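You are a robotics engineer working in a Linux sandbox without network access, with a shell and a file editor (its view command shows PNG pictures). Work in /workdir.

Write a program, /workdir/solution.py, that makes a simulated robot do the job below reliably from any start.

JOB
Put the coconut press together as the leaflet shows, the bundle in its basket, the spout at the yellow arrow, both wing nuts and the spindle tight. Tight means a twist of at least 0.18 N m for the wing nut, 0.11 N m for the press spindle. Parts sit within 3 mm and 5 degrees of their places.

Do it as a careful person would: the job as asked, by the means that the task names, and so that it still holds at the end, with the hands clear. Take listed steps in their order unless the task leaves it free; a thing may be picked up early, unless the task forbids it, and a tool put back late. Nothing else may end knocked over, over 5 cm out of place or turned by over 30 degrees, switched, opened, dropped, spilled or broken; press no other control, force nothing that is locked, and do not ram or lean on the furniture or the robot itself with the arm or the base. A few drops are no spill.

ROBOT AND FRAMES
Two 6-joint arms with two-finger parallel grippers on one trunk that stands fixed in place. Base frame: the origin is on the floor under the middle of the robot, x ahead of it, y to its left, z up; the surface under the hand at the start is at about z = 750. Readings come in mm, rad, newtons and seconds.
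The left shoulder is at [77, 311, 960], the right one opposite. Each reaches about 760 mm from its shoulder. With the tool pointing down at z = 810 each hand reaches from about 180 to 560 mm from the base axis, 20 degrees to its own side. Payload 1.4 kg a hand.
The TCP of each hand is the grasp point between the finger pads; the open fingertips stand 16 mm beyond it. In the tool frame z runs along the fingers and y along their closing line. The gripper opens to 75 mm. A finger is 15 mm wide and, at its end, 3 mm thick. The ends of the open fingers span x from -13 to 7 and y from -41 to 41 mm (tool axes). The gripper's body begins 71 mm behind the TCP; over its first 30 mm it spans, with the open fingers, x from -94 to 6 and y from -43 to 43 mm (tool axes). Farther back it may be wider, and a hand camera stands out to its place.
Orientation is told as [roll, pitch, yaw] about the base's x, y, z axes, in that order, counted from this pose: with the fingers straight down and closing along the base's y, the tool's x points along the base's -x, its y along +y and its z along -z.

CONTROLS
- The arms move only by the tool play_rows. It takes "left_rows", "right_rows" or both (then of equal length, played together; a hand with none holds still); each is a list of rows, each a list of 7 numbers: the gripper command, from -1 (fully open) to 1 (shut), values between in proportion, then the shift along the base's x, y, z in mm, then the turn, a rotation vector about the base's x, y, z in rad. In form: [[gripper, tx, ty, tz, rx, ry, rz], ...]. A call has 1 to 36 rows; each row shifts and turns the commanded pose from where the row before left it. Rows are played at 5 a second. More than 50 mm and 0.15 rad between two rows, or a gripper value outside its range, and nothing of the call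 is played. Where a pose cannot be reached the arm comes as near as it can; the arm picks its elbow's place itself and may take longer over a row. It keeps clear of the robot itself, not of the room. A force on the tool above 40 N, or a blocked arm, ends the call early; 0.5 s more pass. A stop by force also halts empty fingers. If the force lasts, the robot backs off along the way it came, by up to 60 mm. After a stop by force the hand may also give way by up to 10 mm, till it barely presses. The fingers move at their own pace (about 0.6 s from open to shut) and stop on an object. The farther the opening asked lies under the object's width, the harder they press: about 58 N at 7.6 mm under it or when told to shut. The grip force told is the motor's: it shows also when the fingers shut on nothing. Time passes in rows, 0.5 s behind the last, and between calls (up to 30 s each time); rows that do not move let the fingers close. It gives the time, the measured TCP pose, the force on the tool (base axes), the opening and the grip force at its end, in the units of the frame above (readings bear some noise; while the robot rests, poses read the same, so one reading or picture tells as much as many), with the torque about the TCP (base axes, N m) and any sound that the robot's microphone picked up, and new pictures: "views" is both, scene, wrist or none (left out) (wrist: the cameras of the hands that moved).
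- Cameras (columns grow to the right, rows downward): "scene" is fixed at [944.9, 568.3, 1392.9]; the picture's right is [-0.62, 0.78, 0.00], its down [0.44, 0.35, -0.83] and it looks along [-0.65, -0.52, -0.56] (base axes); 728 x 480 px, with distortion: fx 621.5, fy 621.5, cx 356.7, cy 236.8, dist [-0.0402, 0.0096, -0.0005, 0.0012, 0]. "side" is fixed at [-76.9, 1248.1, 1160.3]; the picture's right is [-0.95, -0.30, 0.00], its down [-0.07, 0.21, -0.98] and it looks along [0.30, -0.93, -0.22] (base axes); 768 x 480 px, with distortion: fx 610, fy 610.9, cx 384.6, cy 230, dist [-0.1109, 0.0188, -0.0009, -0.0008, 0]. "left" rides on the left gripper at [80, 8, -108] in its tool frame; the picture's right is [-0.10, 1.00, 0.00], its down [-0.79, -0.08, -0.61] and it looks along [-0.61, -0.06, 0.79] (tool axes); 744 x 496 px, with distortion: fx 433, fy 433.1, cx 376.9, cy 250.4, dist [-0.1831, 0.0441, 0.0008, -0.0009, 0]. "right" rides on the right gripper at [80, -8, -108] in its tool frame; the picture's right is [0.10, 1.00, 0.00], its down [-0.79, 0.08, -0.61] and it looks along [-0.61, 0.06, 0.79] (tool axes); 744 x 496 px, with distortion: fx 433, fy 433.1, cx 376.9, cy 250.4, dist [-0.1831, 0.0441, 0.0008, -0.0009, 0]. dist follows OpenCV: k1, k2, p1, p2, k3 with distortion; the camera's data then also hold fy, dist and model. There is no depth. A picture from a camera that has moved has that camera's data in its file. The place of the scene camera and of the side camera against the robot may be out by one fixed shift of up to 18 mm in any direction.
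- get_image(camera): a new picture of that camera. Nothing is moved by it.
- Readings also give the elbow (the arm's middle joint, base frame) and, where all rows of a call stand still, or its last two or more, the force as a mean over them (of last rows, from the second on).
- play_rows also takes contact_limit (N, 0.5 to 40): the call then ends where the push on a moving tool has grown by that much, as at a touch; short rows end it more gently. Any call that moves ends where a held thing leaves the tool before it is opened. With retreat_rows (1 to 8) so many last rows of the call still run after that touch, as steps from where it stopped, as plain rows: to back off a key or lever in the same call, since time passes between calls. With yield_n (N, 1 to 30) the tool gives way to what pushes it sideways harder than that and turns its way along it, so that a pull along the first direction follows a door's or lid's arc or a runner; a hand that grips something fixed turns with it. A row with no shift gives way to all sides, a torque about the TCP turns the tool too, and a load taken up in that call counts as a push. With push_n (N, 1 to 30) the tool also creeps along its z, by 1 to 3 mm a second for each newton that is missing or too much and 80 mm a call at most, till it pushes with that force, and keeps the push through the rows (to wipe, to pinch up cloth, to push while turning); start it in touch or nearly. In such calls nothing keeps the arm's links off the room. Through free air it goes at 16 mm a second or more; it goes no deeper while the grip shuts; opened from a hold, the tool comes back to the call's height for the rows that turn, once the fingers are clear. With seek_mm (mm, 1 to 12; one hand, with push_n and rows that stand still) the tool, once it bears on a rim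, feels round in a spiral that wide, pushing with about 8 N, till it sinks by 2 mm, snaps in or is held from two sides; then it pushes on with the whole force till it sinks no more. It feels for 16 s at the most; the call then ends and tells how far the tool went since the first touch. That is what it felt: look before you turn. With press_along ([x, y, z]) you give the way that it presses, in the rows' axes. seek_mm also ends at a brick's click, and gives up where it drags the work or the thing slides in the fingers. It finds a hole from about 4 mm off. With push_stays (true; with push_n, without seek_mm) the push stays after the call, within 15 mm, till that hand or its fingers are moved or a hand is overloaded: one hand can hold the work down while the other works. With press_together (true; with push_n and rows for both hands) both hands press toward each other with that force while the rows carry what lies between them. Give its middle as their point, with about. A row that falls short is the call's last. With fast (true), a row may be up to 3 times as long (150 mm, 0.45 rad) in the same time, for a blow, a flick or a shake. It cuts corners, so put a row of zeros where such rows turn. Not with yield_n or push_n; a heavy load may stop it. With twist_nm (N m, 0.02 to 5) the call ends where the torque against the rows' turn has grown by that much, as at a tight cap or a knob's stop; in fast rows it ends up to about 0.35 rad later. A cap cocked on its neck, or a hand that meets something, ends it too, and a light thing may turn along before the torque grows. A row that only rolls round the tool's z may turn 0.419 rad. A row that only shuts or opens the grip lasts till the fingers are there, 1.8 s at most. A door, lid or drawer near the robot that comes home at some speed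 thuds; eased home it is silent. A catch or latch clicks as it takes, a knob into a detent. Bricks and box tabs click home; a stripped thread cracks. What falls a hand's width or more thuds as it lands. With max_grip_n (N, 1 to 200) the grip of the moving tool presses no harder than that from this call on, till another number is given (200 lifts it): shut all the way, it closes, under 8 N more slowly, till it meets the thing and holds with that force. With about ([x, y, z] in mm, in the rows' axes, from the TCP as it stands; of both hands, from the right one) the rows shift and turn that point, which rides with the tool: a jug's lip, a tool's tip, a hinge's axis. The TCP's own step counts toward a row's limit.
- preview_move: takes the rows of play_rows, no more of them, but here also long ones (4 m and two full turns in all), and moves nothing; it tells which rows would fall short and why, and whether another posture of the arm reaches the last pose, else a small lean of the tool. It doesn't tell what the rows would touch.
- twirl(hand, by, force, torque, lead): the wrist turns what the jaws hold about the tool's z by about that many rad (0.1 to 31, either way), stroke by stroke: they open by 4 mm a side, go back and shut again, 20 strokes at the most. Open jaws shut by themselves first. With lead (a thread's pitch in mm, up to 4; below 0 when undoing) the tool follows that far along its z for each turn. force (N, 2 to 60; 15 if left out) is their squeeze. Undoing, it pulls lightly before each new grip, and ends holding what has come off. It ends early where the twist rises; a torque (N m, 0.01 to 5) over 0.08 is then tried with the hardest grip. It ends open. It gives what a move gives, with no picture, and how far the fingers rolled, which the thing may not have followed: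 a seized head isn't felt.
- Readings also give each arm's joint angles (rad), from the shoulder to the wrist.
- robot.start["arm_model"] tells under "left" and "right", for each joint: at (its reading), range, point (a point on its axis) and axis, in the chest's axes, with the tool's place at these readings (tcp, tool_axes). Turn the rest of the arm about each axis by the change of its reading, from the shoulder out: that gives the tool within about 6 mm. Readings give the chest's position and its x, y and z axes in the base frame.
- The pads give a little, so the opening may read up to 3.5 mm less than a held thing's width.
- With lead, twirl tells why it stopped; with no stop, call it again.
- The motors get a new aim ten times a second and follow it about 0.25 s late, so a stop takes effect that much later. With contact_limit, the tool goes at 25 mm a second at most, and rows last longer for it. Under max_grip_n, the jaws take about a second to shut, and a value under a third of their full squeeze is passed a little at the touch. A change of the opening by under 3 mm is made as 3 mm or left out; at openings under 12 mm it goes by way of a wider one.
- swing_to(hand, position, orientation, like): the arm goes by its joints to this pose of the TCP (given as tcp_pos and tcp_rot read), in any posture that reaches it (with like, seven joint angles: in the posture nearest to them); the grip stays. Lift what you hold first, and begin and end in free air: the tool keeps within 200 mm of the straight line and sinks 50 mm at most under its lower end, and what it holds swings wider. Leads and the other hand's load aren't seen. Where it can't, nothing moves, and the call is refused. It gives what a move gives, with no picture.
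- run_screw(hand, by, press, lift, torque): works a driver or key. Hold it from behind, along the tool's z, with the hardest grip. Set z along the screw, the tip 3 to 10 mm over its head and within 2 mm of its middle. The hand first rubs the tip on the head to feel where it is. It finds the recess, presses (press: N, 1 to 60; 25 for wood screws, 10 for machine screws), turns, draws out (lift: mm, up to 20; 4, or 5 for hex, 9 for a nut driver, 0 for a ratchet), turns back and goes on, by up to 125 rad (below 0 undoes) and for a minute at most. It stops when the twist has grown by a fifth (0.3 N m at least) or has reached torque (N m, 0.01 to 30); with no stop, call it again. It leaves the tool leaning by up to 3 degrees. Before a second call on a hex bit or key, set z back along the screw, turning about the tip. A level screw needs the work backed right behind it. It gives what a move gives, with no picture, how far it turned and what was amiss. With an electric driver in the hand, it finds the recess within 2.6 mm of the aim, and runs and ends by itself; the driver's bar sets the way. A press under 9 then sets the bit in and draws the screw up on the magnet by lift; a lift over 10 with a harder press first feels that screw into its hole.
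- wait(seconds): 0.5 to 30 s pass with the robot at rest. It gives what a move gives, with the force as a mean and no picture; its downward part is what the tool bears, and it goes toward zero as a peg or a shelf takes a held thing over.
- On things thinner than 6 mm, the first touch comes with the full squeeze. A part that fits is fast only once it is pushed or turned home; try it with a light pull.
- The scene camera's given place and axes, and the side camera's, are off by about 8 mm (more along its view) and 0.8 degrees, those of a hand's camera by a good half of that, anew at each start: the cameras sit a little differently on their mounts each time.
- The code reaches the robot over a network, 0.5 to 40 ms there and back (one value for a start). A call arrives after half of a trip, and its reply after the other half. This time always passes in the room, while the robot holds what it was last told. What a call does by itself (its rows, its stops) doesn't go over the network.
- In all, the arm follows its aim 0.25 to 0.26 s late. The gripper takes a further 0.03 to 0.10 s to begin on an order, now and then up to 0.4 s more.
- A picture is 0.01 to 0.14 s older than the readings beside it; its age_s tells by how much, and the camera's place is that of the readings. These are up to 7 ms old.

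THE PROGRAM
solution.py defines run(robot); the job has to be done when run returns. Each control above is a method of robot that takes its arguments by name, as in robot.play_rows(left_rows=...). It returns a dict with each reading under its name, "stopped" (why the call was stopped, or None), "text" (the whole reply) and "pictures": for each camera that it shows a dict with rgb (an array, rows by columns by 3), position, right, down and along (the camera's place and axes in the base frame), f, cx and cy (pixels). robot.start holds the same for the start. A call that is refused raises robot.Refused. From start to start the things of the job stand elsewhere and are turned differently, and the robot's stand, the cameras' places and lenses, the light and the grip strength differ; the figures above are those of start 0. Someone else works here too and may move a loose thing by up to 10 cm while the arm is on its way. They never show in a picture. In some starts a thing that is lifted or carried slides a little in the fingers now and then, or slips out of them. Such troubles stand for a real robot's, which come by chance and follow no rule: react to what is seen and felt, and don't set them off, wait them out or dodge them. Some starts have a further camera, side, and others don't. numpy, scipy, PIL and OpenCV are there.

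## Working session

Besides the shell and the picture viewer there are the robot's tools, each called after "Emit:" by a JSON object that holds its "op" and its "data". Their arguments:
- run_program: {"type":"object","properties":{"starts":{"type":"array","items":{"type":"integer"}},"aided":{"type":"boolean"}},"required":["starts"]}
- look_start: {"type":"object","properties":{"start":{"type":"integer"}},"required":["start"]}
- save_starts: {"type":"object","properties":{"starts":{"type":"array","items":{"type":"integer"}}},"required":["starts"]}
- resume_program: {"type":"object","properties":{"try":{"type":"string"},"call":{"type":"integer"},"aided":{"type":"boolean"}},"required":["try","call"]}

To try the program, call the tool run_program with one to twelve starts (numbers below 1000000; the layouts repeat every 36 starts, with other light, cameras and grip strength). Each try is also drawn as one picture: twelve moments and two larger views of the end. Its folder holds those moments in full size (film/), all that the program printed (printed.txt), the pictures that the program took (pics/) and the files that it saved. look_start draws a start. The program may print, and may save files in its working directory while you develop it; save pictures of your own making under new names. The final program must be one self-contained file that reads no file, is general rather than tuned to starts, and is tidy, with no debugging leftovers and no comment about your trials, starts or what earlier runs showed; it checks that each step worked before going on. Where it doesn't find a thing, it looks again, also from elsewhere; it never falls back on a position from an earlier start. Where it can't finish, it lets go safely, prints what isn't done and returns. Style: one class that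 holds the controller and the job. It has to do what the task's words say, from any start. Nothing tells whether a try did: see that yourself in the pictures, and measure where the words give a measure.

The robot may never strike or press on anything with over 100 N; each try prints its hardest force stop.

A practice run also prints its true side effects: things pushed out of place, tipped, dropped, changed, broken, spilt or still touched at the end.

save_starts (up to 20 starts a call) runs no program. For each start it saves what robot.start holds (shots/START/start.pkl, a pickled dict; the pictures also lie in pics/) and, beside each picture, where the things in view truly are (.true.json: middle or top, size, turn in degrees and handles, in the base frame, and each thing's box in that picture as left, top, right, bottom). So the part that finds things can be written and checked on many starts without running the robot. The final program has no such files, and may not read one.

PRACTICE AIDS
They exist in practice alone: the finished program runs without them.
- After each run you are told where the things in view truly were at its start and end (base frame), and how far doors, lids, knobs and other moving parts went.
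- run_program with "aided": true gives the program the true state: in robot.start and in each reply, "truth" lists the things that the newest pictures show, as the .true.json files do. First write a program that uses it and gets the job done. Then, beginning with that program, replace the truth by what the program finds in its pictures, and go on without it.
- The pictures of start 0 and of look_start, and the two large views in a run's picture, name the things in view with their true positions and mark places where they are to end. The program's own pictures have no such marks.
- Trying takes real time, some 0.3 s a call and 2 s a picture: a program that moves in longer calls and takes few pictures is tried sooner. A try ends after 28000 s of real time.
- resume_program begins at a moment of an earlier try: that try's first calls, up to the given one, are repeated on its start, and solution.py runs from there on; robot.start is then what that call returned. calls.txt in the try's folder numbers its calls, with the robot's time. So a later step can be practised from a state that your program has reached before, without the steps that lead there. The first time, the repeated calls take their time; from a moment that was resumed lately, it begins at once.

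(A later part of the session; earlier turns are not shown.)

```bash
cd /workdir && cat src/f_belief.py src/g_move.py src/h_look.py
```

```text
# ---------------------------------------------------------------- the job

def sigmas(shift, rotation):
    return np.r_[np.broadcast_to(shift, 3), np.broadcast_to(rotation, 3)]


# An arm's faults: offsets of its joints, their sag per N m, a fixed shift of the tool, and slack that comes and goes.
USUAL_FAULTS = np.array([[0, 0, -20, 0, 0, 0], [0, .8, 4, 5, 4, 0], [0] * 6, [0] * 6]) / 1000
FAULT_SPREAD = np.array([[.006, .008, .025, .05, .04, .04], [0, .0006, .002, .003, .003, 0], sigmas(15, .002),
                         sigmas(.7, .003)])
PARKED = np.array([-.45, 0., 1.55, 1.4, np.pi / 2, 0.])
APPROACH, LIFT, STROKE_LIFT = 42., 36., 14.


class PressJob:
    """Puts the press together.

    One Kalman filter holds the poses of all things, the mounts of the hand cameras and the faults of the arms;
    every picture corrects it. A step that cannot be done raises RuntimeError."""

    def __init__(self, robot):
        self.robot, self.dice = robot, np.random.default_rng(1)
        self.spread, self.frames = np.zeros((0, 0)), []
        self.arms = self.left, self.right = self.add_arm('left', 1), self.add_arm('right', -1)
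        self.things = {name: self.add_frame(name, np.eye(4), np.zeros(6), None, shape=body, credit=0., last=None)
                       for name, body in THINGS.items()}
        self.base = self.things['base']
        self.read(robot.start)
        for arm in self.arms:
            self.learn(self.rates(arm)[:3], np.eye(3) / 30, (arm.told - self.place(arm))[:3, 3] / 30)

    # ------------------------------------------------------------ what the robot believes

    def add_unknowns(self, deviations):
        self.spread = block_diag(self.spread, np.diag(np.ravel(deviations) ** 2))
        return slice(len(self.spread) - np.size(deviations), len(self.spread))

    def add_frame(self, name, T, deviations, parent, **more):
        self.frames.append(Record(name=name, T=T, parent=parent, slot=self.add_unknowns(deviations), **more))
        return self.frames[-1]

    def add_arm(self, name, side):
        tool = told_tool(self.robot.start, name)
        arm = Record(name=name, side=side, q=posture(side, tool), aim=posture(side, tool), grip=75., load=None,
                     faults=USUAL_FAULTS.copy(), slot=self.add_unknowns(FAULT_SPREAD), mounted=False)
        mount = inverse(tool) @ told_pose(self.robot.start['pictures'][name])
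        arm.camera = self.add_frame(name + ' camera', mount, sigmas(5.5, .006), arm)
        return arm

    def read(self, reply):
        """Takes in the readings of a reply; the farther an arm has moved, the less is known of its slack."""
        for arm in self.arms:
            arm.told, arm.opening = told_tool(reply, arm.name), reply[arm.name + '_grip_width']
            arm.q, before = posture(arm.side, arm.told), arm.q
            arm.motions, arm.weight = arm_statics(arm.side, arm.q)
            kept, slack = np.exp(-norm(arm.q - before)), slice(arm.slot.stop - 6, arm.slot.stop)
            arm.faults[3] *= kept
            self.spread[slack] *= kept
            self.spread[:, slack] *= kept
            self.spread[slack, slack] += np.diag(FAULT_SPREAD[3] ** 2) * (1 - kept ** 2)
        return reply

    def place(self, frame):
        """The pose of a thing, a camera or an arm's tool in the robot's base frame."""
        if frame is None:
            return np.eye(4)
        if frame in self.arms:
            return self.tool_at(frame, frame.q, frame.weight)
        return self.place(frame.parent) @ frame.T

    def tool_at(self, arm, q, weight):
        offsets, sag, shift, slack = arm.faults
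        T = tool_pose(arm.side, q + offsets + sag * weight)
        return pose(T[..., :3, 3] + (shift + slack)[:3], turn((shift + slack)[3:]) @ T[..., :3, :3])

    def posture_for(self, arm, T):
        """The joint readings at which the tool truly has these poses."""
        offsets, sag, shift, slack = arm.faults
        q = posture(arm.side, pose(T[..., :3, 3] - (shift + slack)[:3], turn(-(shift + slack)[3:]) @ T[..., :3, :3]))
        q, near = q - offsets, leeway(q) > -.15
        q[near] -= sag * arm_statics(arm.side, q[near])[1]
        return q

    def rates(self, frame):
        """How a frame's pose changes with each unknown."""
        rates = np.zeros((6, len(self.spread)))
        if frame in self.arms:
            rates[:, frame.slot] = np.hstack([frame.motions.T, frame.motions.T * frame.weight, np.eye(6), np.eye(6)])
        elif frame is not None:
            axes = self.place(frame.parent)[:3, :3]
            rates = lever(axes @ frame.T[:3, 3]) @ self.rates(frame.parent)
            rates[:, frame.slot] = block_diag(axes, axes)
        return rates

    def rates_against(self, frame, other):
        return self.rates(frame) - lever((self.place(frame) - self.place(other))[:3, 3]) @ self.rates(other)

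    def learn(self, rates, information, vector, noise=0.):
        """The filter's update by a measurement that is given in information form."""
        shared = self.spread @ rates.T
        gain = shared @ inverse(np.eye(len(rates)) + information @ (rates @ shared + noise))
        change = gain @ vector
        self.spread -= gain @ information @ shared.T
        self.spread = (self.spread + self.spread.T) / 2
        for frame in self.frames:
            frame.T = nudged(frame.T, change[frame.slot])
        for arm in self.arms:
            arm.faults += change[arm.slot].reshape(4, 6)

    def doubt(self, thing, shift, rotation):
        """Allows for a move of about this size that was not seen."""
        self.spread[thing.slot, thing.slot] += np.diag(sigmas(shift, rotation) ** 2 * thing.shape.freedom)

    def attach(self, thing, parent):
        """From now on the thing rides on this frame: an arm, the base or, with None, the table."""
        back = inverse(self.place(parent))
        change = np.eye(len(self.spread))
        change[thing.slot] = block_diag(back[:3, :3], back[:3, :3]) @ self.rates_against(thing, parent)
        self.spread = change @ self.spread @ change.T
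        thing.T, thing.parent = back @ self.place(thing), parent
        for arm in self.arms:
            arm.load = thing if arm is parent else None if arm.load is thing else arm.load

    def assume(self, thing, T, deviations, parent=None):
        """Forgets what was known of a thing and starts anew from this pose."""
        self.attach(thing, parent)
        self.spread[thing.slot], self.spread[:, thing.slot] = 0, 0
        self.spread[thing.slot, thing.slot] = np.diag(deviations ** 2)
        thing.T, thing.credit = T, max(thing.credit, .2)

    def known(self, but=()):
        return [thing for thing in self.things.values() if thing.credit > 0 and thing not in but]

    def bodies(self, but=()):
        return [(np.eye(4), TRUNK)] + [(self.place(thing), thing.shape) for thing in self.known(but)]

    def arm_bodies(self, arm):
        links, tool = link_poses(arm.side, arm.q), self.place(arm)
        return [(links[i], body) for i, body in LINK_SHAPES.items()] + hand_bodies(tool, arm.opening) + [(tool, CAMERA)]

    def other(self, arm):
        return self.left if arm is self.right else self.right

    # ------------------------------------------------------------ moving

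    def play(self, arm, aims, **options):
        """Plays a row for each commanded posture; tells why the rows were cut short, or None."""
        for first in range(0, len(aims), 36):
            chunk = np.vstack([arm.aim, aims[first:first + 36]])
            poses = tool_pose(arm.side, chunk)
            rows = [[1 - arm.grip / 37.5, *step_between(A, B).tolist()] for A, B in zip(poses, poses[1:])]
            arm.reply = self.read(self.robot.play_rows(**{arm.name + '_rows': rows}, **options))
            cut = arm.reply['stopped'] or ('a row fell short' if 'short' in arm.reply['text'] else None)
            arm.aim = arm.q.copy() if cut else chunk[-1]
            if cut:
                return cut
        return None

    def drive(self, arm, path, pace=1., lead=None, spin=None, **options):
        """Moves through postures, starting and ending gently. The aim leads by what friction holds back.

        pace is the speed as a share of that of plain rows; spin is the same for turning, where that differs."""
        knots, spin = np.vstack([arm.q, path]), spin or pace
        fine = between(knots, np.linspace(0, len(knots) - 1, 16 * len(knots) - 15))
        if lead is None:
            swings = accumulate(np.diff(fine, axis=0) / .003, lambda a, b: np.clip(a + b, -1, 1), initial=np.zeros(6))
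            lead = FRICTION * np.array(list(swings)) + self.burden(arm, fine)
        fine = np.vstack([arm.aim, (fine + lead)[1:]])
        poses = tool_pose(arm.side, fine)
        shifts = norm(np.diff(poses[:, :3, 3], axis=0), axis=1) / 44 / pace
        turns = norm(turn_of(poses[1:, :3, :3] @ np.swapaxes(poses[:-1, :3, :3], 1, 2)), axis=1) / .135 / spin
        effort = np.r_[0, np.cumsum(np.max([shifts, turns, np.abs(np.diff(fine, axis=0)).max(1) / .22 / spin], 0))]
        count = int(effort[-1]) + 4
        speeds = np.minimum(1, np.minimum(np.arange(1, count + 1) / 2, np.arange(count, 0, -1) / 4))
        where = np.interp(np.cumsum(speeds) / speeds.sum() * effort[-1], effort, np.arange(len(fine)))
        return self.play(arm, between(fine, where), fast=spin > 1, **options)

    def burden(self, arm, q):
        """The lead of the aim that bears the weight of what the hand holds."""
        return arm_statics(arm.side, q)[0][..., 2] / STIFFNESS * (arm.load.shape.mass * 9.81e-3 if arm.load else 0)

    def line(self, arm, target):
        start = self.place(arm)
        step = step_between(start, target)
        count = int(max(norm(step[:3]) / 12, norm(step[3:]) / .1)) + 1
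        path = self.posture_for(arm, nudged(start, np.outer(np.arange(1, count + 1) / count, step)))
        return np.clip(path, LOWEST, HIGHEST)

    def glide(self, arm, target, pace=.35, **options):
        """Moves the tool along a straight line."""
        return self.drive(arm, self.line(arm, target), pace, **options)

    def arrive(self, arm, target, way, within, tries=4):
        """Backs off a little and comes in again along the way, until the tool is this close to the target.

        Every joint arrives from the same side each time, so that its friction repeats and can be allowed for."""
        goal, before = self.posture_for(arm, np.array([target, pose(-3 * way) @ target]))
        lead = arm.aim - arm.q
        rub = lead - self.burden(arm, goal)
        heading = np.sign(np.where(np.abs(goal - before) > .001, goal - before, rub))
        lead = np.where(heading * rub > .3 * FRICTION, lead, lead - rub + heading * FRICTION)
        for _ in range(tries):
            if self.miss(arm, target) < within:
                break
            back = heading * (2 * FRICTION + .014)
            self.play(arm, goal + lead - np.outer([1, 1, .55, .2, 0], back))
            lead = lead + .6 * np.clip(goal - arm.q, -.015, .015)
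        return self.miss(arm, target)

    def miss(self, arm, target):
        """How far (mm) the tool, or the leading end of its load, is from the target; a load's height counts less."""
        tool = self.place(arm)
        points = carry(arm.load.T, guides_of(arm.load.shape)) if arm.load else np.zeros((1, 3))
        shifts = (carry(target, points) - carry(tool, points)) * [1, 1, .3 if arm.load else 1]
        return max(norm(shifts, axis=1).max(), 30 * norm(step_between(tool, target)[3:]))

    def set_grip(self, arm, opening, rows=1, **options):
        arm.grip = float(np.clip(opening, 0, 75))
        self.play(arm, np.tile(arm.aim, (rows, 1)), **options)

    def room(self, arm, q, bodies, opening=None, cargo=np.zeros((0, 3))):
        """For each posture, the room that the arm has, with points (tool frame) that it carries."""
        middles, radii = hand_balls(max(arm.opening, arm.grip) if opening is None else opening)
        links = link_poses(arm.side, q)
        points = np.concatenate([carry(self.tool_at(arm, q, arm.weight), np.vstack([middles, cargo]))]
                                + [carry(links[i], balls) for i, balls in LINK_BALLS.items()], 1)
        radii = np.r_[radii, np.zeros(len(cargo)), np.full(sum(map(len, LINK_BALLS.values())), 45)]
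        return np.minimum(clearance(bodies, points, radii), (points[..., 2] - radii).min(1) - self.floor())

    def floor(self):
        """Until the bench has been surveyed, the hands stay above all that may stand on it."""
        return TABLE if self.things['leaflet'].credit > 0 else TABLE + 250

    def obstacles(self, arm, but=()):
        return self.bodies([arm.load, *but]) + self.arm_bodies(self.other(arm))

    def travel(self, arm, goal, pace=1.):
        """Moves to a posture by way of two others, chosen for a short path with much room."""
        bodies = self.obstacles(arm)
        cargo = carry(arm.load.T, arm.load.shape.skin) if arm.load else np.zeros((0, 3))
        ends = np.array([arm.q, goal])
        least = min(5, self.room(arm, ends, bodies, cargo=cargo).min() - 1.5)

        def length(a, b):
            return norm((a - b) * [400, 400, 300, 200, 160, 110], axis=-1)

        def cost(a, b):
            room = self.room(arm, np.linspace(a, b, int(length(a, b) / 12) + 2), bodies, cargo=cargo)
            return length(a, b) * np.mean(1 + ((30 - room) / 9) ** 2) if room.min() > least else np.inf

        def stops(end, count, reach):
            tool = tool_pose(arm.side, end)
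            inward = unit((shoulder(arm.side) - tool[:3, 3]) * [1, 1, 0])
            shares = self.dice.uniform([.1, -.15, 0], [1, .6, .4], (count, 3)) * self.dice.uniform(.2, 1, (count, 1))
            near = posture(arm.side, pose(reach * shares @ [Z, inward, -tool[:3, 2]]) @ tool)
            near = np.clip(near + self.dice.normal(size=near.shape) * (reach - 220) / 1000, LOWEST, HIGHEST)
            return np.vstack([end, near]), np.array([0] + [cost(end, q) + 20 for q in near])

        for reach in (220, 350, 500):
            (firsts, costs_in), (seconds, costs_out) = (stops(end, 12, reach) for end in ends)
            spans = length(firsts[:, None], seconds)
            bounds = costs_in[:, None] + costs_out + spans
            best, path = np.inf, None
            for rank, (i, j) in enumerate(zip(*np.unravel_index(np.argsort(bounds, axis=None), bounds.shape))):
                if bounds[i, j] * (1 + rank / 100) >= best:
                    break
                total = bounds[i, j] - spans[i, j] + cost(firsts[i], seconds[j])
                if total < best:
                    best, path = total, np.array([firsts[i], seconds[j], goal])
            if path is not None:
                return self.drive(arm, path, pace * (.7 if arm.load else 1))
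        return 'no free path'

    # ------------------------------------------------------------ looking

    def picture(self, arm):
        view = prepare(self.robot.get_image(camera=arm.name)['pictures'][arm.name])
        view.arm = arm
        if not arm.mounted and arm.load is None:
            self.find_mount(view)
        return view

    def find_mount(self, view):
        """Finds how a camera sits on its hand from the outlines of the fingers."""
        camera = view.arm.camera
        mount, rates = camera.T, np.eye(len(self.spread))[camera.slot]
        for reach in (None, None, 4):
            gone = step_between(camera.T, mount)
            fit = match_edges(view, finger_edges(view, mount, view.arm.opening), np.diag(sigmas(5.5, .006) ** 2),
                              -gone, reach)
            mount = nudged(mount, fit.step)
        if fit.match > .65:
            self.learn(rates, fit.information / 3, (fit.vector + fit.information @ gone) / 3,
                       np.diag(sigmas(.15, .001) ** 2))
            view.arm.mounted = True

    def blinds(self, arm, but=()):
        """All that may hide something from a hand's camera."""
        return self.bodies(but) + self.arm_bodies(self.other(arm)) + hand_bodies(self.place(arm), arm.opening)

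    def track(self, view, thing):
        """Corrects the belief by a thing's edges. Tells whether it is there, or None if the picture cannot show it."""
        camera, T, body = self.place(view.arm.camera), self.place(thing), thing.shape
        rates = self.rates_against(thing, view.arm.camera)
        sight = (T - camera)[:3, 3]
        noise = body.rough ** 2 * block_diag(np.eye(3) + np.outer(sight, sight) * 2 / body.radius ** 2,
                                             np.eye(3) * 2 / body.radius ** 2)
        spread = rates @ self.spread @ rates.T + noise
        fit = fit_shape(view, camera, T, body, spread + np.diag(sigmas(1.2, .5 / body.radius) ** 2),
                        self.blinds(view.arm, [thing]))
        if fit is None or norm(sight) > 650:
            return None
        shown = min(1., fit.edges.weight.sum() / body.telling)
        if fit.match < body.match + .25 * (1 - shown):
            return None if shown < .6 else False
        step = step_between(T, fit.T)
        if step @ np.linalg.solve(np.eye(6) + fit.information @ spread, fit.information @ step) > 30:
            self.doubt(thing, norm(step[:3]), norm(step[3:]))
        self.learn(rates, fit.information, fit.vector, noise)
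        thing.credit, thing.last = min(1., thing.credit + shown * fit.match), self.place(thing)[:3, 3]
        return True

    def look(self, arm, things):
        """Takes a picture with a hand's camera and tells for each of the things whether it is where it should be."""
        view = self.picture(arm)
        return [self.track(view, thing) for thing in things]

    def viewpoint(self, arm, points, away, but=(), bonus=lambda rays: -rays[:, 2], shun=()):
        """A posture from which the hand's camera sees the points from about that far, or None."""
        points, mount = np.reshape(points, (-1, 3)), arm.camera.T
        axes = Rotation.random(9000, self.dice).as_matrix()
        rays = axes @ mount[:3, :3] @ unit(np.array([0, -.27, 1]))
        ranges = away * self.dice.uniform(.9, 1.5, len(axes)) ** 2
        eyes = points.mean(0) - ranges[:, None] * rays
        q = self.posture_for(arm, pose(eyes - axes @ mount[:3, 3], axes))
        merit = bonus(rays) - np.abs(np.log(ranges / away)) - .12 * norm(q - arm.q, axis=1) - .2 * axes[:, 2, 2]
        fit = np.flatnonzero((leeway(q) > .1) & (np.abs(q[:, 4] - np.pi / 2) < .9) & (rays[:, 2] < 0))
        fit = fit[np.argsort(-merit[fit])][:400]
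        bodies = self.obstacles(arm) + list(shun)
        fit = fit[self.room(arm, q[fit], bodies) > 25] if len(fit) else fit
        for point in points:
            toward = eyes[fit] - point
            merit[fit] -= 2 / len(points) * (cast(self.obstacles(arm, but), point, unit(toward))[0] < ranges[fit])
        return q[fit[np.argmax(merit[fit])]] if len(fit) else None

    def nearer_arm(self, point):
        """The empty hand that is nearer to a point."""
        return min(self.arms, key=lambda arm: (arm.load is not None, norm(point - shoulder(arm.side))))

    def inspect(self, thing):
        """Takes a close look at a thing; one that is not where it was is searched for."""
        for _ in range(4):
            self.find([thing])
            middle = carry(self.place(thing), thing.shape.middle)
            arm = self.nearer_arm(middle)
            self.park(self.other(arm))
            q = self.viewpoint(arm, middle, 170 + thing.shape.radius, [thing])
            if q is not None:
                arm.grip = 75.
                self.travel(arm, q)
            self.doubt(thing, 3, .05)
            if self.look(arm, self.known([thing]) + [thing])[-1]:
                return
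        raise RuntimeError(f'the {thing.name} cannot be made out')
```

```bash
cd /workdir && cat src/i_grasp.py src/j_fit.py src/k_screw.py
```

```text
    # ------------------------------------------------------------ taking and putting down

    def merits(self, arm, thing, poses, grips, rise, back=APPROACH, least=.3):
        """How well (0 to 1) the arm could hold the thing at each pose by each grip, lift it and draw back from it."""
        tools, openings = (poses[:, None] @ grips.tool).reshape(-1, 4, 4), np.tile(grips.opening, len(poses))
        bodies, merit = self.bodies([thing]), np.ones(len(tools)) * (tools[:, 2, 2] < .6)
        stages = [(lift, 0) for lift in np.linspace(rise, 0, int(rise / 25) + 2)] + [(0, back), (0, back / 2)] * (back > 0)
        for with_room in (False, True):
            for lift, back in stages:
                for opening in np.unique(openings):
                    rows = np.flatnonzero((merit > 0) & (openings == opening))
                    for rows in np.array_split(rows, len(rows) // 1500 + 1) if len(rows) else ():
                        q = self.posture_for(arm, raised(tools[rows], lift) @ pose(-back * Z))
                        ease = ramp(leeway(q), .03, .3)
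                        if with_room:
                            ease = ramp(self.room(arm, q, bodies, opening), least, 4)
                        merit[rows] = np.minimum(merit[rows], ease)
        return (merit * ramp(-tools[:, 2, 2], -.6, 1.)).reshape(len(poses), -1)

    def spare_places(self, thing, count=60):
        """Poses in which the thing could be put down on a free part of a board."""
        body, boards = thing.shape, [self.place(board) for board in self.known() if board.shape is TRAY]
        spots = self.dice.uniform(-1, 1, (6 * count, 3)) * (TRAY.half - .7 * body.radius) * [1, 1, 0] + BOARD * Z
        poses = np.array(boards)[self.dice.integers(len(boards), size=len(spots))] @ pose(spots)
        poses = poses @ about_z(self.dice.uniform(0, 2 * np.pi, len(spots))) @ body.rests[0]
        return poses[clearance(self.bodies([thing]), carry(raised(poses, 14.), body.skin)) > 12][:count]

    def plan_grip(self, thing, goals, rise):
        """The arm and the grip by which to take the thing, and where to put it down first if no grip serves both ends."""
        grips, here = grips_of(thing.shape), self.place(thing)[None]
        taking = [self.merits(arm, thing, here, grips, LIFT)[0] * grips.worth for arm in self.arms]
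        plans = []
        for arm, merit in zip(self.arms, taking):
            rows = np.argsort(-merit)[:min(np.count_nonzero(merit), 400)]
            if len(rows):
                both = merit[rows] * self.merits(arm, thing, goals, subset(grips, rows), rise).max(0)
                plans.append((both.max(), arm, rows[both.argmax()], None))
        if plans and max(plan[0] for plan in plans) < .15:
            places = self.spare_places(thing)
            onward = np.full(len(places), .01)
            for arm in self.arms:
                merit = self.merits(arm, thing, goals, grips, rise).max(0) * grips.worth
                rows = np.argsort(-merit)[:150]
                onward = np.maximum(onward, (merit[rows] * self.merits(arm, thing, places, subset(grips, rows), LIFT)).max(1))
            for arm, merit in zip(self.arms, taking):
                rows = np.argsort(-merit)[:60]
                both = merit[rows] * self.merits(arm, thing, places, subset(grips, rows), LIFT) * np.sqrt(onward[:, None])
                place, row = np.unravel_index(both.argmax(), both.shape)
                plans.append((.6 * both.max(), arm, rows[row], places[place]))
        merit, arm, row, stopover = max(plans, key=lambda plan: plan[0], default=(0, None, 0, None))
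        if merit <= 0:
            raise RuntimeError(f'no hand can take the {thing.name}')
        return Record(arm=arm, grip=subset(grips, row), stopover=stopover, merit=merit)

    def still_there(self, arm, thing, T):
        """Looks whether the thing is still at this pose, and keeps track of its neighbours too."""
        self.doubt(thing, 3, .04)
        self.look(arm, self.known([thing]) + [thing])
        step = step_between(T, self.place(thing))
        return thing.credit > 0 and norm(step[:3]) < 10 and norm(step[3:]) < .25

    def take(self, arm, thing, grip):
        """Picks the thing up; tells whether it is in the hand."""
        planned, arm.grip = self.place(thing), grip.opening
        if self.travel(arm, self.posture_for(arm, planned @ grip.tool @ pose(-APPROACH * Z))):
            return False
        if not self.still_there(arm, thing, planned):
            return False
        self.glide(arm, self.place(thing) @ grip.tool)
        self.doubt(thing, 1, .02)
        there = self.look(arm, [thing])[0] is not False
        if there and self.miss(arm, self.place(thing) @ grip.tool) > 2.5:
            self.glide(arm, self.place(thing) @ grip.tool)
        if there and self.miss(arm, self.place(thing) @ grip.tool) < 7:
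            self.set_grip(arm, 0, 7, max_grip_n=thing.shape.squeeze)
            if -6 < arm.opening - grip.width < 5:
                self.attach(thing, arm)
                arm.held, arm.spread = arm.opening, grip.opening
                self.glide(arm, raised(self.place(arm), LIFT))
                return self.holds(arm)
        self.draw_back(arm, grip.opening)
        return False

    def holds(self, arm):
        """Looks how the load sits in the fingers; one that has slipped out of them counts as lost."""
        thing = arm.load
        if arm.opening > .5 * arm.held:
            view = self.picture(arm)
            for shift, rotation in ((2, .06), (6, .25)):
                self.doubt(thing, shift, rotation)
                if self.track(view, thing):
                    return True
            if abs(arm.opening - arm.held) < 1:
                return True
        self.attach(thing, None)
        thing.credit, thing.last = 0, self.place(thing)[:3, 3]
        return False

    def draw_back(self, arm, opening):
        self.set_grip(arm, opening)
        self.glide(arm, self.place(arm) @ pose(-APPROACH * Z))

    def let_go(self, arm, parent=None):
        """Eases the arm off, opens the hand and draws it back."""
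        thing = arm.load
        self.play(arm, np.tile(arm.q + np.clip(arm.aim - arm.q, -FRICTION / 2, FRICTION / 2), (2, 1)))
        self.attach(thing, parent)
        self.draw_back(arm, min(arm.spread, 63))
        self.doubt(thing, 1.5, .03)

    def put_down(self, arm, T):
        """Sets the load down at this pose on the bench."""
        thing = arm.load
        if self.travel(arm, self.posture_for(arm, raised(T, LIFT) @ inverse(thing.T))) is None and self.holds(arm):
            self.glide(arm, raised(T, -4.) @ inverse(thing.T), .25)
            self.let_go(arm)
            self.doubt(thing, 3, .1)
            self.look(arm, [thing])

    def park(self, arm):
        if norm(arm.q - PARKED) > .15:
            self.travel(arm, PARKED)

    def fetch(self, thing, seats, rise):
        """Gets the thing into a hand that can bring it to one of these seats on the base; gives the arm and the seat."""
        for _ in range(8):
            arm = thing.parent
            if arm not in self.arms:
                self.inspect(thing)
                plan = self.plan_grip(thing, self.place(self.base) @ seats, rise)
                arm = plan.arm
                self.park(self.other(arm))
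                if self.take(arm, thing, plan.grip) and plan.stopover is not None:
                    self.put_down(arm, plan.stopover)
            if arm.load is thing:
                grip = Record(tool=inverse(thing.T)[None], opening=np.array([arm.spread]))
                merits = self.merits(arm, thing, self.place(self.base) @ seats, grip, rise)
                if merits.max() > 0:
                    return arm, seats[merits.argmax()]
                places = self.spare_places(thing)
                self.put_down(arm, places[self.merits(arm, thing, places, grip, LIFT).argmax()])
        raise RuntimeError(f'the {thing.name} could not be picked up')

    # ------------------------------------------------------------ fitting parts

    def press_parts(self):
        return [self.base] + [thing for thing in self.known() if thing.parent is self.base]

    def watch(self, arm, points, sweep):
        """Brings the other hand's camera to where it sees these points from the side, clear of these tool poses."""
        watcher, own = self.other(arm), unit(points.mean(0) - self.place(arm.camera)[:3, 3])
        shun = [(T, HAND_SPACE) for T in sweep]
        q = self.viewpoint(watcher, points, 190 + .5 * norm(np.ptp(points, axis=0)), self.press_parts() + [arm.load],
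                           lambda rays: -1.5 * (rays @ own) ** 2 - 2 * (rays[:, 2] + .45) ** 2, shun)
        if q is not None:
            self.travel(watcher, q)

    def hover(self, arm, seat, height, within):
        """Holds the load this high over its seat on the base, as both cameras see it; tells whether it still has it."""
        thing = arm.load
        for look in range(4):
            self.doubt(thing, .4, .01)
            for viewer in (arm, self.other(arm)):
                self.look(viewer, self.press_parts() + [thing])
            target = raised(self.place(self.base) @ seat, height) @ inverse(thing.T)
            miss = self.miss(arm, target)
            if miss > 4:
                self.glide(arm, target, .3)
            self.arrive(arm, target, -Z, within, 6)
            if arm.opening < .5 * arm.held:
                return self.holds(arm)
            if miss < 2.5:
                break
        return True

    def height_over(self, thing, seat):
        return (inverse(self.place(self.base) @ seat) @ self.place(thing))[2, 3]

    def lower(self, arm, by, pace=.15):
        """Goes straight on down with the same lead of the aim; tells how far the tool got."""
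        start = self.place(arm)
        self.drive(arm, self.line(arm, raised(start, -by)), pace, arm.aim - arm.q)
        return (start - self.place(arm))[2, 3]

    def offer(self, thing, seats, entry):
        """Brings a part over its seat, which it enters at this height, and the other hand's camera beside it."""
        arm, seat = self.fetch(thing, seats, entry + 18)
        goal = self.place(self.base) @ seat
        if self.travel(arm, self.posture_for(arm, raised(goal, entry + 18) @ inverse(thing.T))) or not self.holds(arm):
            return None, None
        self.watch(arm, carry(raised(goal, entry), guides_of(thing.shape)),
                   raised(goal, np.array([0, entry / 2, entry + 18])) @ inverse(thing.T))
        return arm, seat

    def fit(self, thing, seats, entry, within):
        """Puts a part on one of these seats on the base, and looks whether it sits there."""
        for _ in range(2):
            arm, seat = self.offer(thing, seats, entry)
            for _ in range(3 if arm else 0):
                if not self.hover(arm, seat, entry + 4, within):
                    break
                self.lower(arm, min(entry + 8, 16), .1)
                for _ in range(4):
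                    height = self.height_over(thing, seat)
                    if 1 < height < entry - 4:
                        self.lower(arm, height + 4, .3)
                if self.height_over(thing, seat) < 2.5:
                    self.let_go(arm, self.base)
                    for viewer in self.arms:
                        self.look(viewer, self.press_parts())
                    break
                self.glide(arm, raised(self.place(arm), entry + 14 - self.height_over(thing, seat)))
            if self.sits(thing, seats):
                return
        raise RuntimeError(f'the {thing.name} does not go into its place')

    def sits(self, thing, seats):
        """Whether the thing is believed to be on one of these seats."""
        for T in inverse(self.place(self.base) @ seats) @ self.place(thing):
            turned = abs(yaw_of(T)) if thing.shape.ways else 0
            if norm(T[:2, 3]) < 2.5 and abs(T[2, 3]) < 2.5 and max(turned, lean_of(T)) < .07:
                return thing.credit > 0 and thing.parent is self.base
        return False

    # ------------------------------------------------------------ screwing

    def upright(self, thing):
        T = self.place(thing)
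        return pose(T[:3, 3]) @ about_z(yaw_of(T))

    def plan_stroke(self, arm, thing, start=0.):
        """The grip from which the arm can turn the part farthest, and how far."""
        grips, angles = thing.shape.twists, np.arange(30) * .13
        merit = self.merits(arm, thing, self.upright(thing) @ about_z(start - angles), grips, STROKE_LIFT, 0, -3)
        merit = np.minimum.accumulate(merit) ** .2
        best = np.argmax(merit.sum(0) * grips.worth)
        return subset(grips, best), .13 * (np.count_nonzero(merit[:, best]) - 1)

    def arc(self, arm, thing, tool, start, end):
        """The postures in which the tool goes round the part's axis, from one angle to another."""
        axis = self.upright(thing)
        angles = np.linspace(start, end, int(abs(end - start) / .1) + 2)
        return np.clip(self.posture_for(arm, axis @ about_z(angles) @ inverse(axis) @ tool), LOWEST, HIGHEST)

    def regrip(self, arm, thing, grip):
        """Takes the open hand back round the part and shuts it there; tells whether it has the part as planned."""
        now, tool = self.place(arm), self.upright(thing) @ grip.tool
        above = raised(tool, STROKE_LIFT)
        if norm((now - tool)[:3, 3]) > 35:
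            self.park(self.other(arm))
            arm.grip = grip.opening
            if self.travel(arm, self.posture_for(arm, above)):
                return False
        else:
            back = self.arc(arm, thing, above, wrapped(yaw_of(now @ inverse(tool)) + 2) - 2, 0)
            self.drive(arm, np.vstack([self.line(arm, raised(now, above[2, 3] - now[2, 3])), back]), .16, spin=2.5)
        self.doubt(thing, [0, 0, .3], [0, 0, .1])
        self.look(arm, [self.base, self.things['beam'], thing])
        self.glide(arm, self.upright(thing) @ grip.tool, .3, spin=1)
        self.set_grip(arm, 0, max_grip_n=200)
        return -4 < arm.opening - grip.width < 3

    def twist(self, arm, thing, angle, spin, **options):
        """Turns the part in the fingers clockwise; tells whether something cut that short."""
        start = self.place(arm)
        cut = self.drive(arm, self.arc(arm, thing, raised(start, -1.5), 0, -angle), spin=spin, **options)
        turned = wrapped(yaw_of(self.place(arm) @ inverse(start)) + 2) - 2
        thing.T = raised(thing.T, turned / (2 * np.pi) * thing.shape.pitch) @ about_z(turned)
        return cut

    def torque_on(self, arm, thing):
        """The twist (N m) with which the part resists the hand."""
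        force, torque = (np.array(arm.reply[arm.name + name]) for name in ('_ft_force', '_wrist_torque'))
        return torque[2] + np.cross((self.place(arm) - self.place(thing))[:3, 3], force)[2] / 1000

    def tighten(self, arm, thing, angle, torque):
        """Turns on in small steps, by this angle at most; tells whether the part came to resist with this torque."""
        path = self.arc(arm, thing, self.place(arm), 0, -angle)
        felt = [0.]
        for q in between(path, np.linspace(0, len(path) - 1, int(angle / .06) + 2))[1:]:
            if self.play(arm, np.tile(q, (2, 1))):
                break
            felt.append(self.torque_on(arm, thing))
            if np.mean(felt[-2:]) > torque:
                break
        self.play(arm, np.linspace(arm.aim, arm.q, 3)[1:])
        return np.mean(felt[-2:]) > torque

    def screw(self, thing, seat, torque):
        """Runs a part down its thread stroke by stroke; tells whether it got tight on its seat."""
        arm = max(self.arms, key=lambda arm: sum(self.plan_stroke(arm, thing, start)[1] for start in circle(8)[:4]))
        for _ in range(70):
            grip, angle = self.plan_stroke(arm, thing)
            tight = False
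            if self.regrip(arm, thing, grip):
                start = self.place(arm)
                far = self.height_over(thing, seat) > 1.2 + .6 * thing.shape.pitch
                if self.twist(arm, thing, angle, 2.2 if far else .9, twist_nm=.25 if far else .14):
                    left = angle + wrapped(yaw_of(self.place(arm) @ inverse(start)) + 2) - 2
                    tight = self.tighten(arm, thing, np.clip(left + .1, .1, .8), torque)
            self.set_grip(arm, grip.opening)
            if tight and self.height_over(thing, seat) < 2.5:
                self.draw_back(arm, grip.opening)
                return True
        return False
```

```bash
cd /workdir && for f in env.py build.py dev.py aid.py e7.py e8.py e9.py lg truth.py mont.py models.py t.py t2.py; do echo "### $f"; cat tools/$f; done; ls runs; ls shots/0 shots/0/pics; ls tmp | head -50
```

```text
### env.py
import glob,pickle,sys,time
_s=''.join(open(f).read() for f in sorted(glob.glob('/workdir/src/[a-z]_*.py')));open('/workdir/tmp/all.py','w').write(_s);exec(compile(_s,'/workdir/tmp/all.py','exec'))
np.set_printoptions(precision=2,suppress=True,linewidth=200)
from mont import mont
import truth
def bgr(v): return np.ascontiguousarray(np.clip(v.rgb,0,255).astype(np.uint8)[...,::-1])
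def draw(img,e,votes=None,k=1):
    for i,p in enumerate(e.pixels):
        v=1 if votes is None else votes[i]
        cv2.circle(img,tuple((((p+.5)*k-.5)*16).astype(int)),12,(255*(1-v),255*v,255*(1-v)),-1,cv2.LINE_AA,4)
    return img
### build.py
import glob,sys
s=''.join(open(f).read() for f in sorted(glob.glob('/workdir/src/[a-z]_*.py')))
for f in sys.argv[1:]: s+='\n'+open('/workdir/tools/'+f+'.py').read()
open('/workdir/solution.py','w').write(s);compile(s,'solution.py','exec');print(s.count('\n'),'lines')
### dev.py
import pickle,time,traceback,os
np.set_printoptions(precision=2,suppress=True,linewidth=220)
LOG=open('log.txt','w');NOW=[0,0]
def say(*a): print('%4d %6.1f'%tuple(NOW),*a,file=LOG,flush=True)
class Spy:
    def __init__(s,r):
        s.r=r;s.start=dict(r.start);s.Refused=r.Refused;s.truth={};s.note(r.start)
        if len(s.start.get('pictures',{}))<3: s.start['pictures']=pickle.load(open('/workdir/shots/0/start.pkl','rb'))['pictures']
    def note(s,o):
        s.o=o;NOW[1]=o.get('t',NOW[1])
        for n in {t['name'] for t in o.get('truth',[])}: s.truth[n]=[t for t in o['truth'] if t['name']==n]
    def __getattr__(s,n):
        def f(**k):
            o=getattr(s.r,n)(**k);NOW[0]+=1;s.note(o)
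            x=[l for l in o['text'].split('\n') if not l.startswith(('t:','left_','right_','chest','left joints','right joints'))]
            x=[l for l in x if not l.startswith('stops so far')]
            if x and n!='get_image': say('TEXT',n,' | '.join(x)[:700])
            return o
        return f
_fit=fit_shape;LAST=[None]
def fit_shape(*a,**k):
    LAST[0]=_fit(*a,**k);return LAST[0]
def fmt(st): return '[%s]'%' '.join('%.1f'%x for x in st*[1,1,1,57.3,57.3,57.3])
class Dev(PressJob):
    def picture(s,arm):
        v=super().picture(arm);v.n=NOW[0];v.im=np.ascontiguousarray(s.robot.o['pictures'][arm.name]['rgb'][...,::-1]).copy();v.pic=s.robot.o['pictures'][arm.name]
        cv2.imwrite('v%04d.jpg'%v.n,v.im);s.dump('s%04d'%v.n,dict(v.pic,rgb=cv2.imencode('.png',v.im)[1]),arm.name);return v
    def dump(s,name,*more):
        st=dict(spread=s.spread.astype(np.float64),frames={f.name:{k:(getattr(v,'name',None) if k=='parent' else v) for k,v in vars(f).items() if k!='shape'} for f in s.frames},
          arms={a.name:{k:(getattr(v,'name',None) if k=='load' else v) for k,v in vars(a).items() if k not in('camera','reply')} for a in s.arms},more=more,now=list(NOW),
          rest={k:v for k,v in vars(s).items() if k not in('robot','spread','frames','arms','left','right','things','base')})
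        pickle.dump(st,open(name+'.pkl','wb'))
    def load(s,path):
        st=pickle.load(open(path,'rb'));s.spread=st['spread'];by={f.name:f for f in [*s.frames,*s.arms]};by[None]=None;vars(s).update(st['rest'])
        for n,d in [*st['frames'].items(),*st['arms'].items()]: vars(by[n]).update({k:by[v] if k in('parent','load') else v for k,v in d.items()})
        NOW[:]=st['now'];return st['more']
    def track(s,v,t):
        T=s.place(t);t0=time.process_time();r=super().track(v,t);f=LAST[0]
        if f is not None:
            say(' see',v.arm.name[0],t.name,r,'m%.2f w%.0f'%(f.match,f.edges.weight.sum()),fmt(step_between(T,f.T)),'->',s.place(t)[:3,3].round(1),'y%.1f l%.1f'%(57.3*yaw_of(s.place(t)),57.3*lean_of(s.place(t))))
            for p,n,m,w in zip(f.edges.pixels,f.edges.normals,f.edges.rates@f.step,f.votes): cv2.circle(v.im,tuple(((p+m*n)*16).astype(int)),10,(255*(1-w),255*w*bool(r),255*(1-w*bool(r))),-1,cv2.LINE_AA,4)
            cv2.imwrite('v%04d.jpg'%v.n,v.im)
        return r
    def travel(s,arm,goal,*a,**k):
        t0=time.process_time();r=super().travel(arm,goal,*a,**k);say('travel',arm.name[0],s.place(arm)[:3,3].round(),r or '','err',fmt(step_between(tool_pose(arm.side,goal),arm.told)),'cpu%.1f'%(time.process_time()-t0));return r
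    def miss(s,arm,target):
        say('  miss',fmt(step_between(target,s.place(arm))),((arm.aim-arm.q)*1e3).round());return super().miss(arm,target)
def run(robot):
    j=Dev(Spy(robot))
    try: main(j)
    except Exception: say(traceback.format_exc());print(traceback.format_exc()[-600:])
    say('cpu',time.process_time())
def spy(name,show=lambda s,r,*a:r):
    f=getattr(Dev,name)
    def g(s,*a,**k):
        t0=time.process_time();r=f(s,*a,**k);say(name,*[x.name for x in a if hasattr(x,'name')],'=>',show(s,r,*a),'cpu%.1f'%(time.process_time()-t0));return r
    setattr(Dev,name,g)
def wr(arm): return 'F%s M%s o%.1f'%(np.array(arm.reply[arm.name+'_ft_force']),np.array(arm.reply[arm.name+'_wrist_torque']),arm.opening)
spy('plan_grip',lambda s,r,t,*a:'%s m%.2f tcp%s z%s x%s stop%s'%(r.arm.name,r.merit,r.grip.tool[:3,3].round(),(s.place(t)@r.grip.tool)[:3,2],(s.place(t)@r.grip.tool)[:3,0],None if r.stopover is None else r.stopover[:3,3]))
spy('take',lambda s,r,arm,t,g:(r,wr(arm),r and fmt(step_between(inverse(g.tool),t.T)),((arm.aim-arm.q)*1e3).round()))
spy('lower',lambda s,r,arm,by,*a:'%.1f of %.1f %s rel%s'%(r,by,wr(arm),arm.load and fmt(step_between(np.eye(4),inverse(s.place(s.base))@s.place(arm.load)))))
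spy('sits',lambda s,r,t,*a:(r,t.T[:3,3],'y%.1f l%.1f'%(57.3*yaw_of(t.T),57.3*lean_of(t.T))))
spy('set_grip',lambda s,r,arm,o,*a:'%.0f '%o+wr(arm))
spy('regrip',lambda s,r,arm,t,g:(r,'rel yaw %.0f lean %.0f'%(57.3*yaw_of(g.tool),57.3*np.arccos(-g.tool[2,2])),fmt(step_between(s.upright(t)@g.tool,s.place(arm)))))
spy('twist',lambda s,r,arm,t,a,*m:(r and r[:40],'%.0f'%(57.3*a),wr(arm)))
spy('torque_on',lambda s,r,arm,t:'%.2f o%.1f'%(r,arm.opening))
spy('tighten');spy('screw')
### aid.py
KEY={'press base':'base','spouted drip pan':'pan','punched press basket':'basket','grated coconut bundle':'bundle','pressing plate':'plate','spacer tube':'tube','cross beam':'beam','wing nut':'nut','press spindle':'spindle','coconut press parts board':'board'}
def seed(j,wanted):
    for n,L in j.robot.truth.items():
        if n not in KEY: continue
        k=KEY[n]
        for t,x in zip(sorted(L,key=lambda t:-t['centre'][1]),{'board':('left ','right '),'tube':('first ','second '),'nut':('first ','second ')}.get(k,('',))):
            th=j.things[x+k];R=turn(Z*np.radians(t['yaw']+90*(k=='board')))
            if th.credit>0 or th not in wanted: continue
            if k=='spindle': R=R@turn(X*np.radians(t['tilt']))
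            j.assume(th,pose(np.array(t['centre'])-R@th.shape.middle,R),sigmas(2,.12 if t['tilt'] else .01))
            if k in('base','board'): j.assume(th,pose([*t['centre'][:2],750],R),sigmas([.5,.5,.1],[.001,.001,.01]))
Dev.find=seed
def begin(j):
    seed(j,list(j.things.values()));a,b=j.things['first tube'].T,j.things['second tube'].T
    j.assume(j.things['socket'],pose((b+(b-a)*95/60)[:3,3]),sigmas([8,8,.1],.001))
    j.assume(j.things['leaflet'],pose((j.things['left board'].T+j.things['right board'].T)[:3,3]/2+[310,0,0]),sigmas([15,1,0],[0,0,.06]))
    for arm in j.arms: j.look(arm,j.known()[:3])
### e7.py
def main(j):
    j.load('/workdir/runs/014_start0/cp_first tube.pkl')
    for n,x,z,entry,within in (('first tube',ROD_X,14,147,.5),('second tube',-ROD_X,14,147,.5),('beam',0,128,33,.6)):
        t=j.things[n];say('=====',n);j.dump('cp_'+n);j.fit(t,seats_at(t.shape,x,z),entry,within)
    j.dump('cp_nut');say('===== end')
### e8.py
def wind(j,arm,axis,angle,press,pitch=0,pace=.8,**o):
    start=j.place(arm);n=int(abs(angle)/.1)+1;a=np.arange(1,n+1)/n*angle
    T=raised(axis@about_z(a)@inverse(axis)@start,a/2/np.pi*pitch-press)
    r=j.drive(arm,np.clip(j.posture_for(arm,T),LOWEST,HIGHEST),pace,**o)
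    say('wind %.0f'%(57.3*angle),r,wr(arm),'tool moved',fmt(step_between(start,j.place(arm))),'load',arm.load and fmt(step_between(np.eye(4),inverse(axis)@j.place(arm.load))))
def main(j):
    j.load('/workdir/runs/015_start0/cp_nut.pkl')
    t=j.things['first nut'];seats=pose([-ROD_X,0,147])@about_z(circle(24))
    arm,seat=j.fetch(t,seats,32)
    m=j.merits(arm,t,j.place(j.base)@seats,Record(tool=inverse(t.T)[None],opening=np.array([arm.spread])),32)[:,0];say(m)
    run=np.sum(np.minimum.accumulate([np.roll(m,k) for k in range(15)]),0);say(run)
    arm,seat=j.offer(t,seats[[run.argmax()]],14)
    j.hover(arm,seat,18,.5);j.dump('cp_hover')
    j.lower(arm,10,.1)
    for v in j.arms: j.look(v,[j.base,t])
    j.dump('cp_on')
    axis=j.place(j.base)@seat
    for k in range(4):
        wind(j,arm,axis,-np.pi/4,5)
        j.look(j.left,[j.base,t])
    j.dump('cp_turned')
    for k in range(3): j.lower(arm,-8,.1)
    for v in j.arms: j.look(v,[j.base,t])
### e9.py
def main(j):
    j.load('/workdir/runs/021_start0/cp_free.pkl')
    t=j.things['spindle'];j.assume(t,pose([0,0,150])@about_z(yaw_of(t.T)),sigmas([.4,.4,.7],[.003,.003,.05]),j.base)
    j.screw(t,pose([0,0,126]),.3)
    j.dump('cp_end')
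    for v in j.arms: j.look(v,[j.base,t])
### lg
#!/bin/bash
# lg RUN [from] [to]
grep -v " see " /workdir/runs/$1*/log.txt | grep -v "  miss" | awk -v a=${2:-0} -v b=${3:-99999} '($1+0>=a && $1+0<=b) || $1!~/^[0-9]+$/' | cut -c1-${W:-190}
### truth.py
import json,glob,pickle
def things(s):
    out=[]
    for f in sorted(glob.glob(f'/workdir/shots/{s}/pics/*.true.json')):
        for t in json.load(open(f))['things']:
            if not any(o['name']==t['name'] and o['centre']==t['centre'] for o in out): out.append(t)
    return out
def start(s): return pickle.load(open(f'/workdir/shots/{s}/start.pkl','rb'))
### mont.py
import cv2,numpy as np,sys
def mont(ims,out,cols=2,scale=1.0):
    ims=[cv2.resize(i,None,fx=scale,fy=scale,interpolation=cv2.INTER_AREA if scale<1 else cv2.INTER_CUBIC) for i in ims]
    H=max(i.shape[0] for i in ims);W=max(i.shape[1] for i in ims)
    cols=min(cols,len(ims));rows=-(-len(ims)//cols);o=np.zeros((rows*H,cols*W,3),np.uint8)
    for k,i in enumerate(ims): o[k//cols*H:k//cols*H+i.shape[0],k%cols*W:k%cols*W+i.shape[1]]=i
    cv2.imwrite(out,o)
if __name__=='__main__':
    ims=[]
    for f in sys.argv[4:]:
        i=cv2.imread(f);cv2.putText(i,f.split('/')[-1],(5,20),0,.7,(255,0,255),2);ims.append(i)
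    mont(ims,sys.argv[1],int(sys.argv[2]),float(sys.argv[3]))
### models.py
from env import *
def pan(g): return [drum(g.rb,0,g.f,'steel',top=g.r0),drum(g.r0,g.f,24,'steel',bore=g.r0-1.2,top=g.r1),drum(g.p0,g.f,g.ph,'steel',top=g.p1),drum(g.sr,-g.sl,-61,'steel',bore=g.sr-1,at=pose([0,0,g.sz])@ALONG_Y)]
def basket(g): return [drum(g.r,0,75,'steel',bore=g.b)]
def plate(g): return [drum(g.r,g.z0,g.t,'steel'),drum(g.c,g.t,g.ch,'steel',top=g.b),drum(g.b,g.ch,g.h,'steel'),drum(g.b,g.h,51,'steel',top=g.b1)]
def bundle(g): return [drum(g.r0,0,g.z0,'pale',top=g.r),drum(g.r,g.z0,g.z1,'pale',top=g.r1),drum(g.r1,g.z1,g.z2,'pale',top=g.r2),drum(g.k,g.kz-1,g.kz,'red',bore=g.kb)]
def tube(g): return [drum(g.r,0,g.h,'black',bore=g.b)]
def beam(g): return [block((-105,105),(-g.w,g.w),(0,g.t),'green',1.),drum(g.r,g.t,g.h,'brass',bore=g.b)]+[drum(g.hr,-.1,g.t+.1,'black',at=pose([s*g.hx,0,0])) for s in (1,-1)]
def nut(g): return [drum(g.r,0,g.h,'brass',bore=g.b)]+[hull([(s*x,y,z) for x,z in ((9,g.z0),(g.x1,g.z1),(g.x2,g.z2),(g.x3,g.z3),(g.x4,g.z4),(9,g.z5)) for y in (-g.t,g.t)],'brass') for s in (1,-1)]
def spindle(g): return [drum(g.r,0,g.z0,'steel'),drum(g.hr,g.z0,g.z1,'steel'),drum(g.br,-g.bx+5,g.bx-5,'steel',at=pose([0,0,g.bz])@ALONG_X)]+[ball(g.k,[s*g.bx,0,g.bz],'red') for s in (1,-1)]
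def board(g): return [block((-g.a,g.a),(-g.b,g.b),(g.z,8),'pale',1.)]
def socket(g): return [drum(g.r,0,g.h,'pale',bore=g.b)]
def base(g): return base_solids()
G=dict(pan=dict(rb=58,r0=61,r1=64,f=2,w=1.7,p0=47,p1=44,ph=5,sr=6,sl=89,sz=8),basket=dict(r=50,b=47),plate=dict(z0=1,b1=11,r=45,t=6,c=16,ch=11,b=11,h=51),
 bundle=dict(r1=27,r0=20,z0=8,r=27.5,z1=40,z2=48,r2=18,k=8.5,kz=51,kb=5.5),tube=dict(r=9.7,h=114,b=6),beam=dict(w=16,t=20,r=14,h=24,b=9,hr=6,hx=85),
 nut=dict(r=10,h=14,b=5.7,z0=3,x1=20,z1=7,x2=25,z2=18,x3=22,z3=24,x4=16,z4=23,z5=14,t=2.2),spindle=dict(r=8,z0=58,hr=12,z1=82,br=4.5,bx=48,bz=71,k=8),board=dict(a=135,b=155,z=0),socket=dict(r=16,h=30,b=9.5),base={})
import os
if os.path.exists('/workdir/tools/G.pkl'):
    for k,v in pickle.load(open('/workdir/tools/G.pkl','rb')).items(): G[k].update({a:b for a,b in v.items() if a in G[k]})
def make(k,g=None): return shape(globals()[k](Record(**(g or G[k]))),creases=0 if k in('bundle',) else .5)
KEY={'press base':'base','spouted drip pan':'pan','punched press basket':'basket','grated coconut bundle':'bundle','pressing plate':'plate','spacer tube':'tube','cross beam':'beam','wing nut':'nut','press spindle':'spindle','coconut press parts board':'board'}
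def calib(v,TT):
    cam=v.told;L=[(pose([*t['centre'][:2],750],turn(Z*np.radians(t['yaw']))),make(KEY[t['name']])) for t in TT if KEY.get(t['name']) in('base','board')]
    for it in range(3):
        E=[visible_edges(v,cam,T,b,most=150) for T,b in L];e=Record(**{k:np.concatenate([vars(x)[k] for x in E]) for k in vars(E[0])})
        e.rates=-np.hstack([e.rates[:,:3],np.cross(e.world-cam[:3,3],e.rates[:,:3])])
        r=match_edges(v,e,np.diag(sigmas(14,.012)**2),step_between(cam,v.told));cam=nudged(cam,r.step)
    return cam,r.match
### t.py
from env import *
for n in (535,543,588,596):
    fs=glob.glob('/workdir/runs/022_start0/s%04d.pkl'%n)
    if not fs: print(n,'none');continue
    st=pickle.load(open(fs[0],'rb'));a=st['arms']['left'];print(n,a['q'],a['faults'][0]*57.3)
    if n in(535,588):
        T=raised(a['told'],-14.);ax=pose(carry(T,[1.5,0,10.5]))
        for g in (60,90,110,120,134): print(g,posture(1,ax@about_z(-np.radians(g))@inverse(ax)@T))
print(pickle.load(open('/workdir/shots/0/start.pkl','rb'))['arm_model']['left']['joints'] if 0 else [j['range'] for j in pickle.load(open('/workdir/shots/0/start.pkl','rb'))['arm_model']['left']['joints']])
### t2.py
from env import *
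V=pickle.load(open('V.pkl','rb'));ims=[]
for s,l in ((0,[('right',11),('right',31)]),(11,[('left',28),('right',52)])):
    L=pickle.load(open(f'/workdir/runs/007_start{s}/log.pkl','rb'))
    for h,i in l:
        o=[o for o in L if o['tag']=='base_'+h][i];v=[v for v in V if v.s==s and v.h==h][i]
        ims.append(draw(cv2.resize(bgr(prepare(o['pictures'][h])),None,fx=2,fy=2),v.e,v.r.votes,2)[:560,300:1200])
mont(ims,'../tmp/a.png',2,.9)
003_start0
004_start0
005_start0
005_start1
005_start11
006_start0
007_start0
007_start11
008_start0
009_start0
010_start0
011_start0
012_start0
013_start0
014_start0
015_start0
016_start0
017_start0
018_start0
019_start0
020_start0
021_start0
022_start0
shots/0:
pics
start.pkl

shots/0/pics:
000_left.json
000_left.png
000_left.true.json
000_right.json
000_right.png
000_right.true.json
000_scene.json
000_scene.png
000_scene.true.json
000_side.json
000_side.png
000_side.true.json
a.png
all.py
b.png
m.png
scenes0.jpg
scenes1.jpg
scenes2.jpg
```

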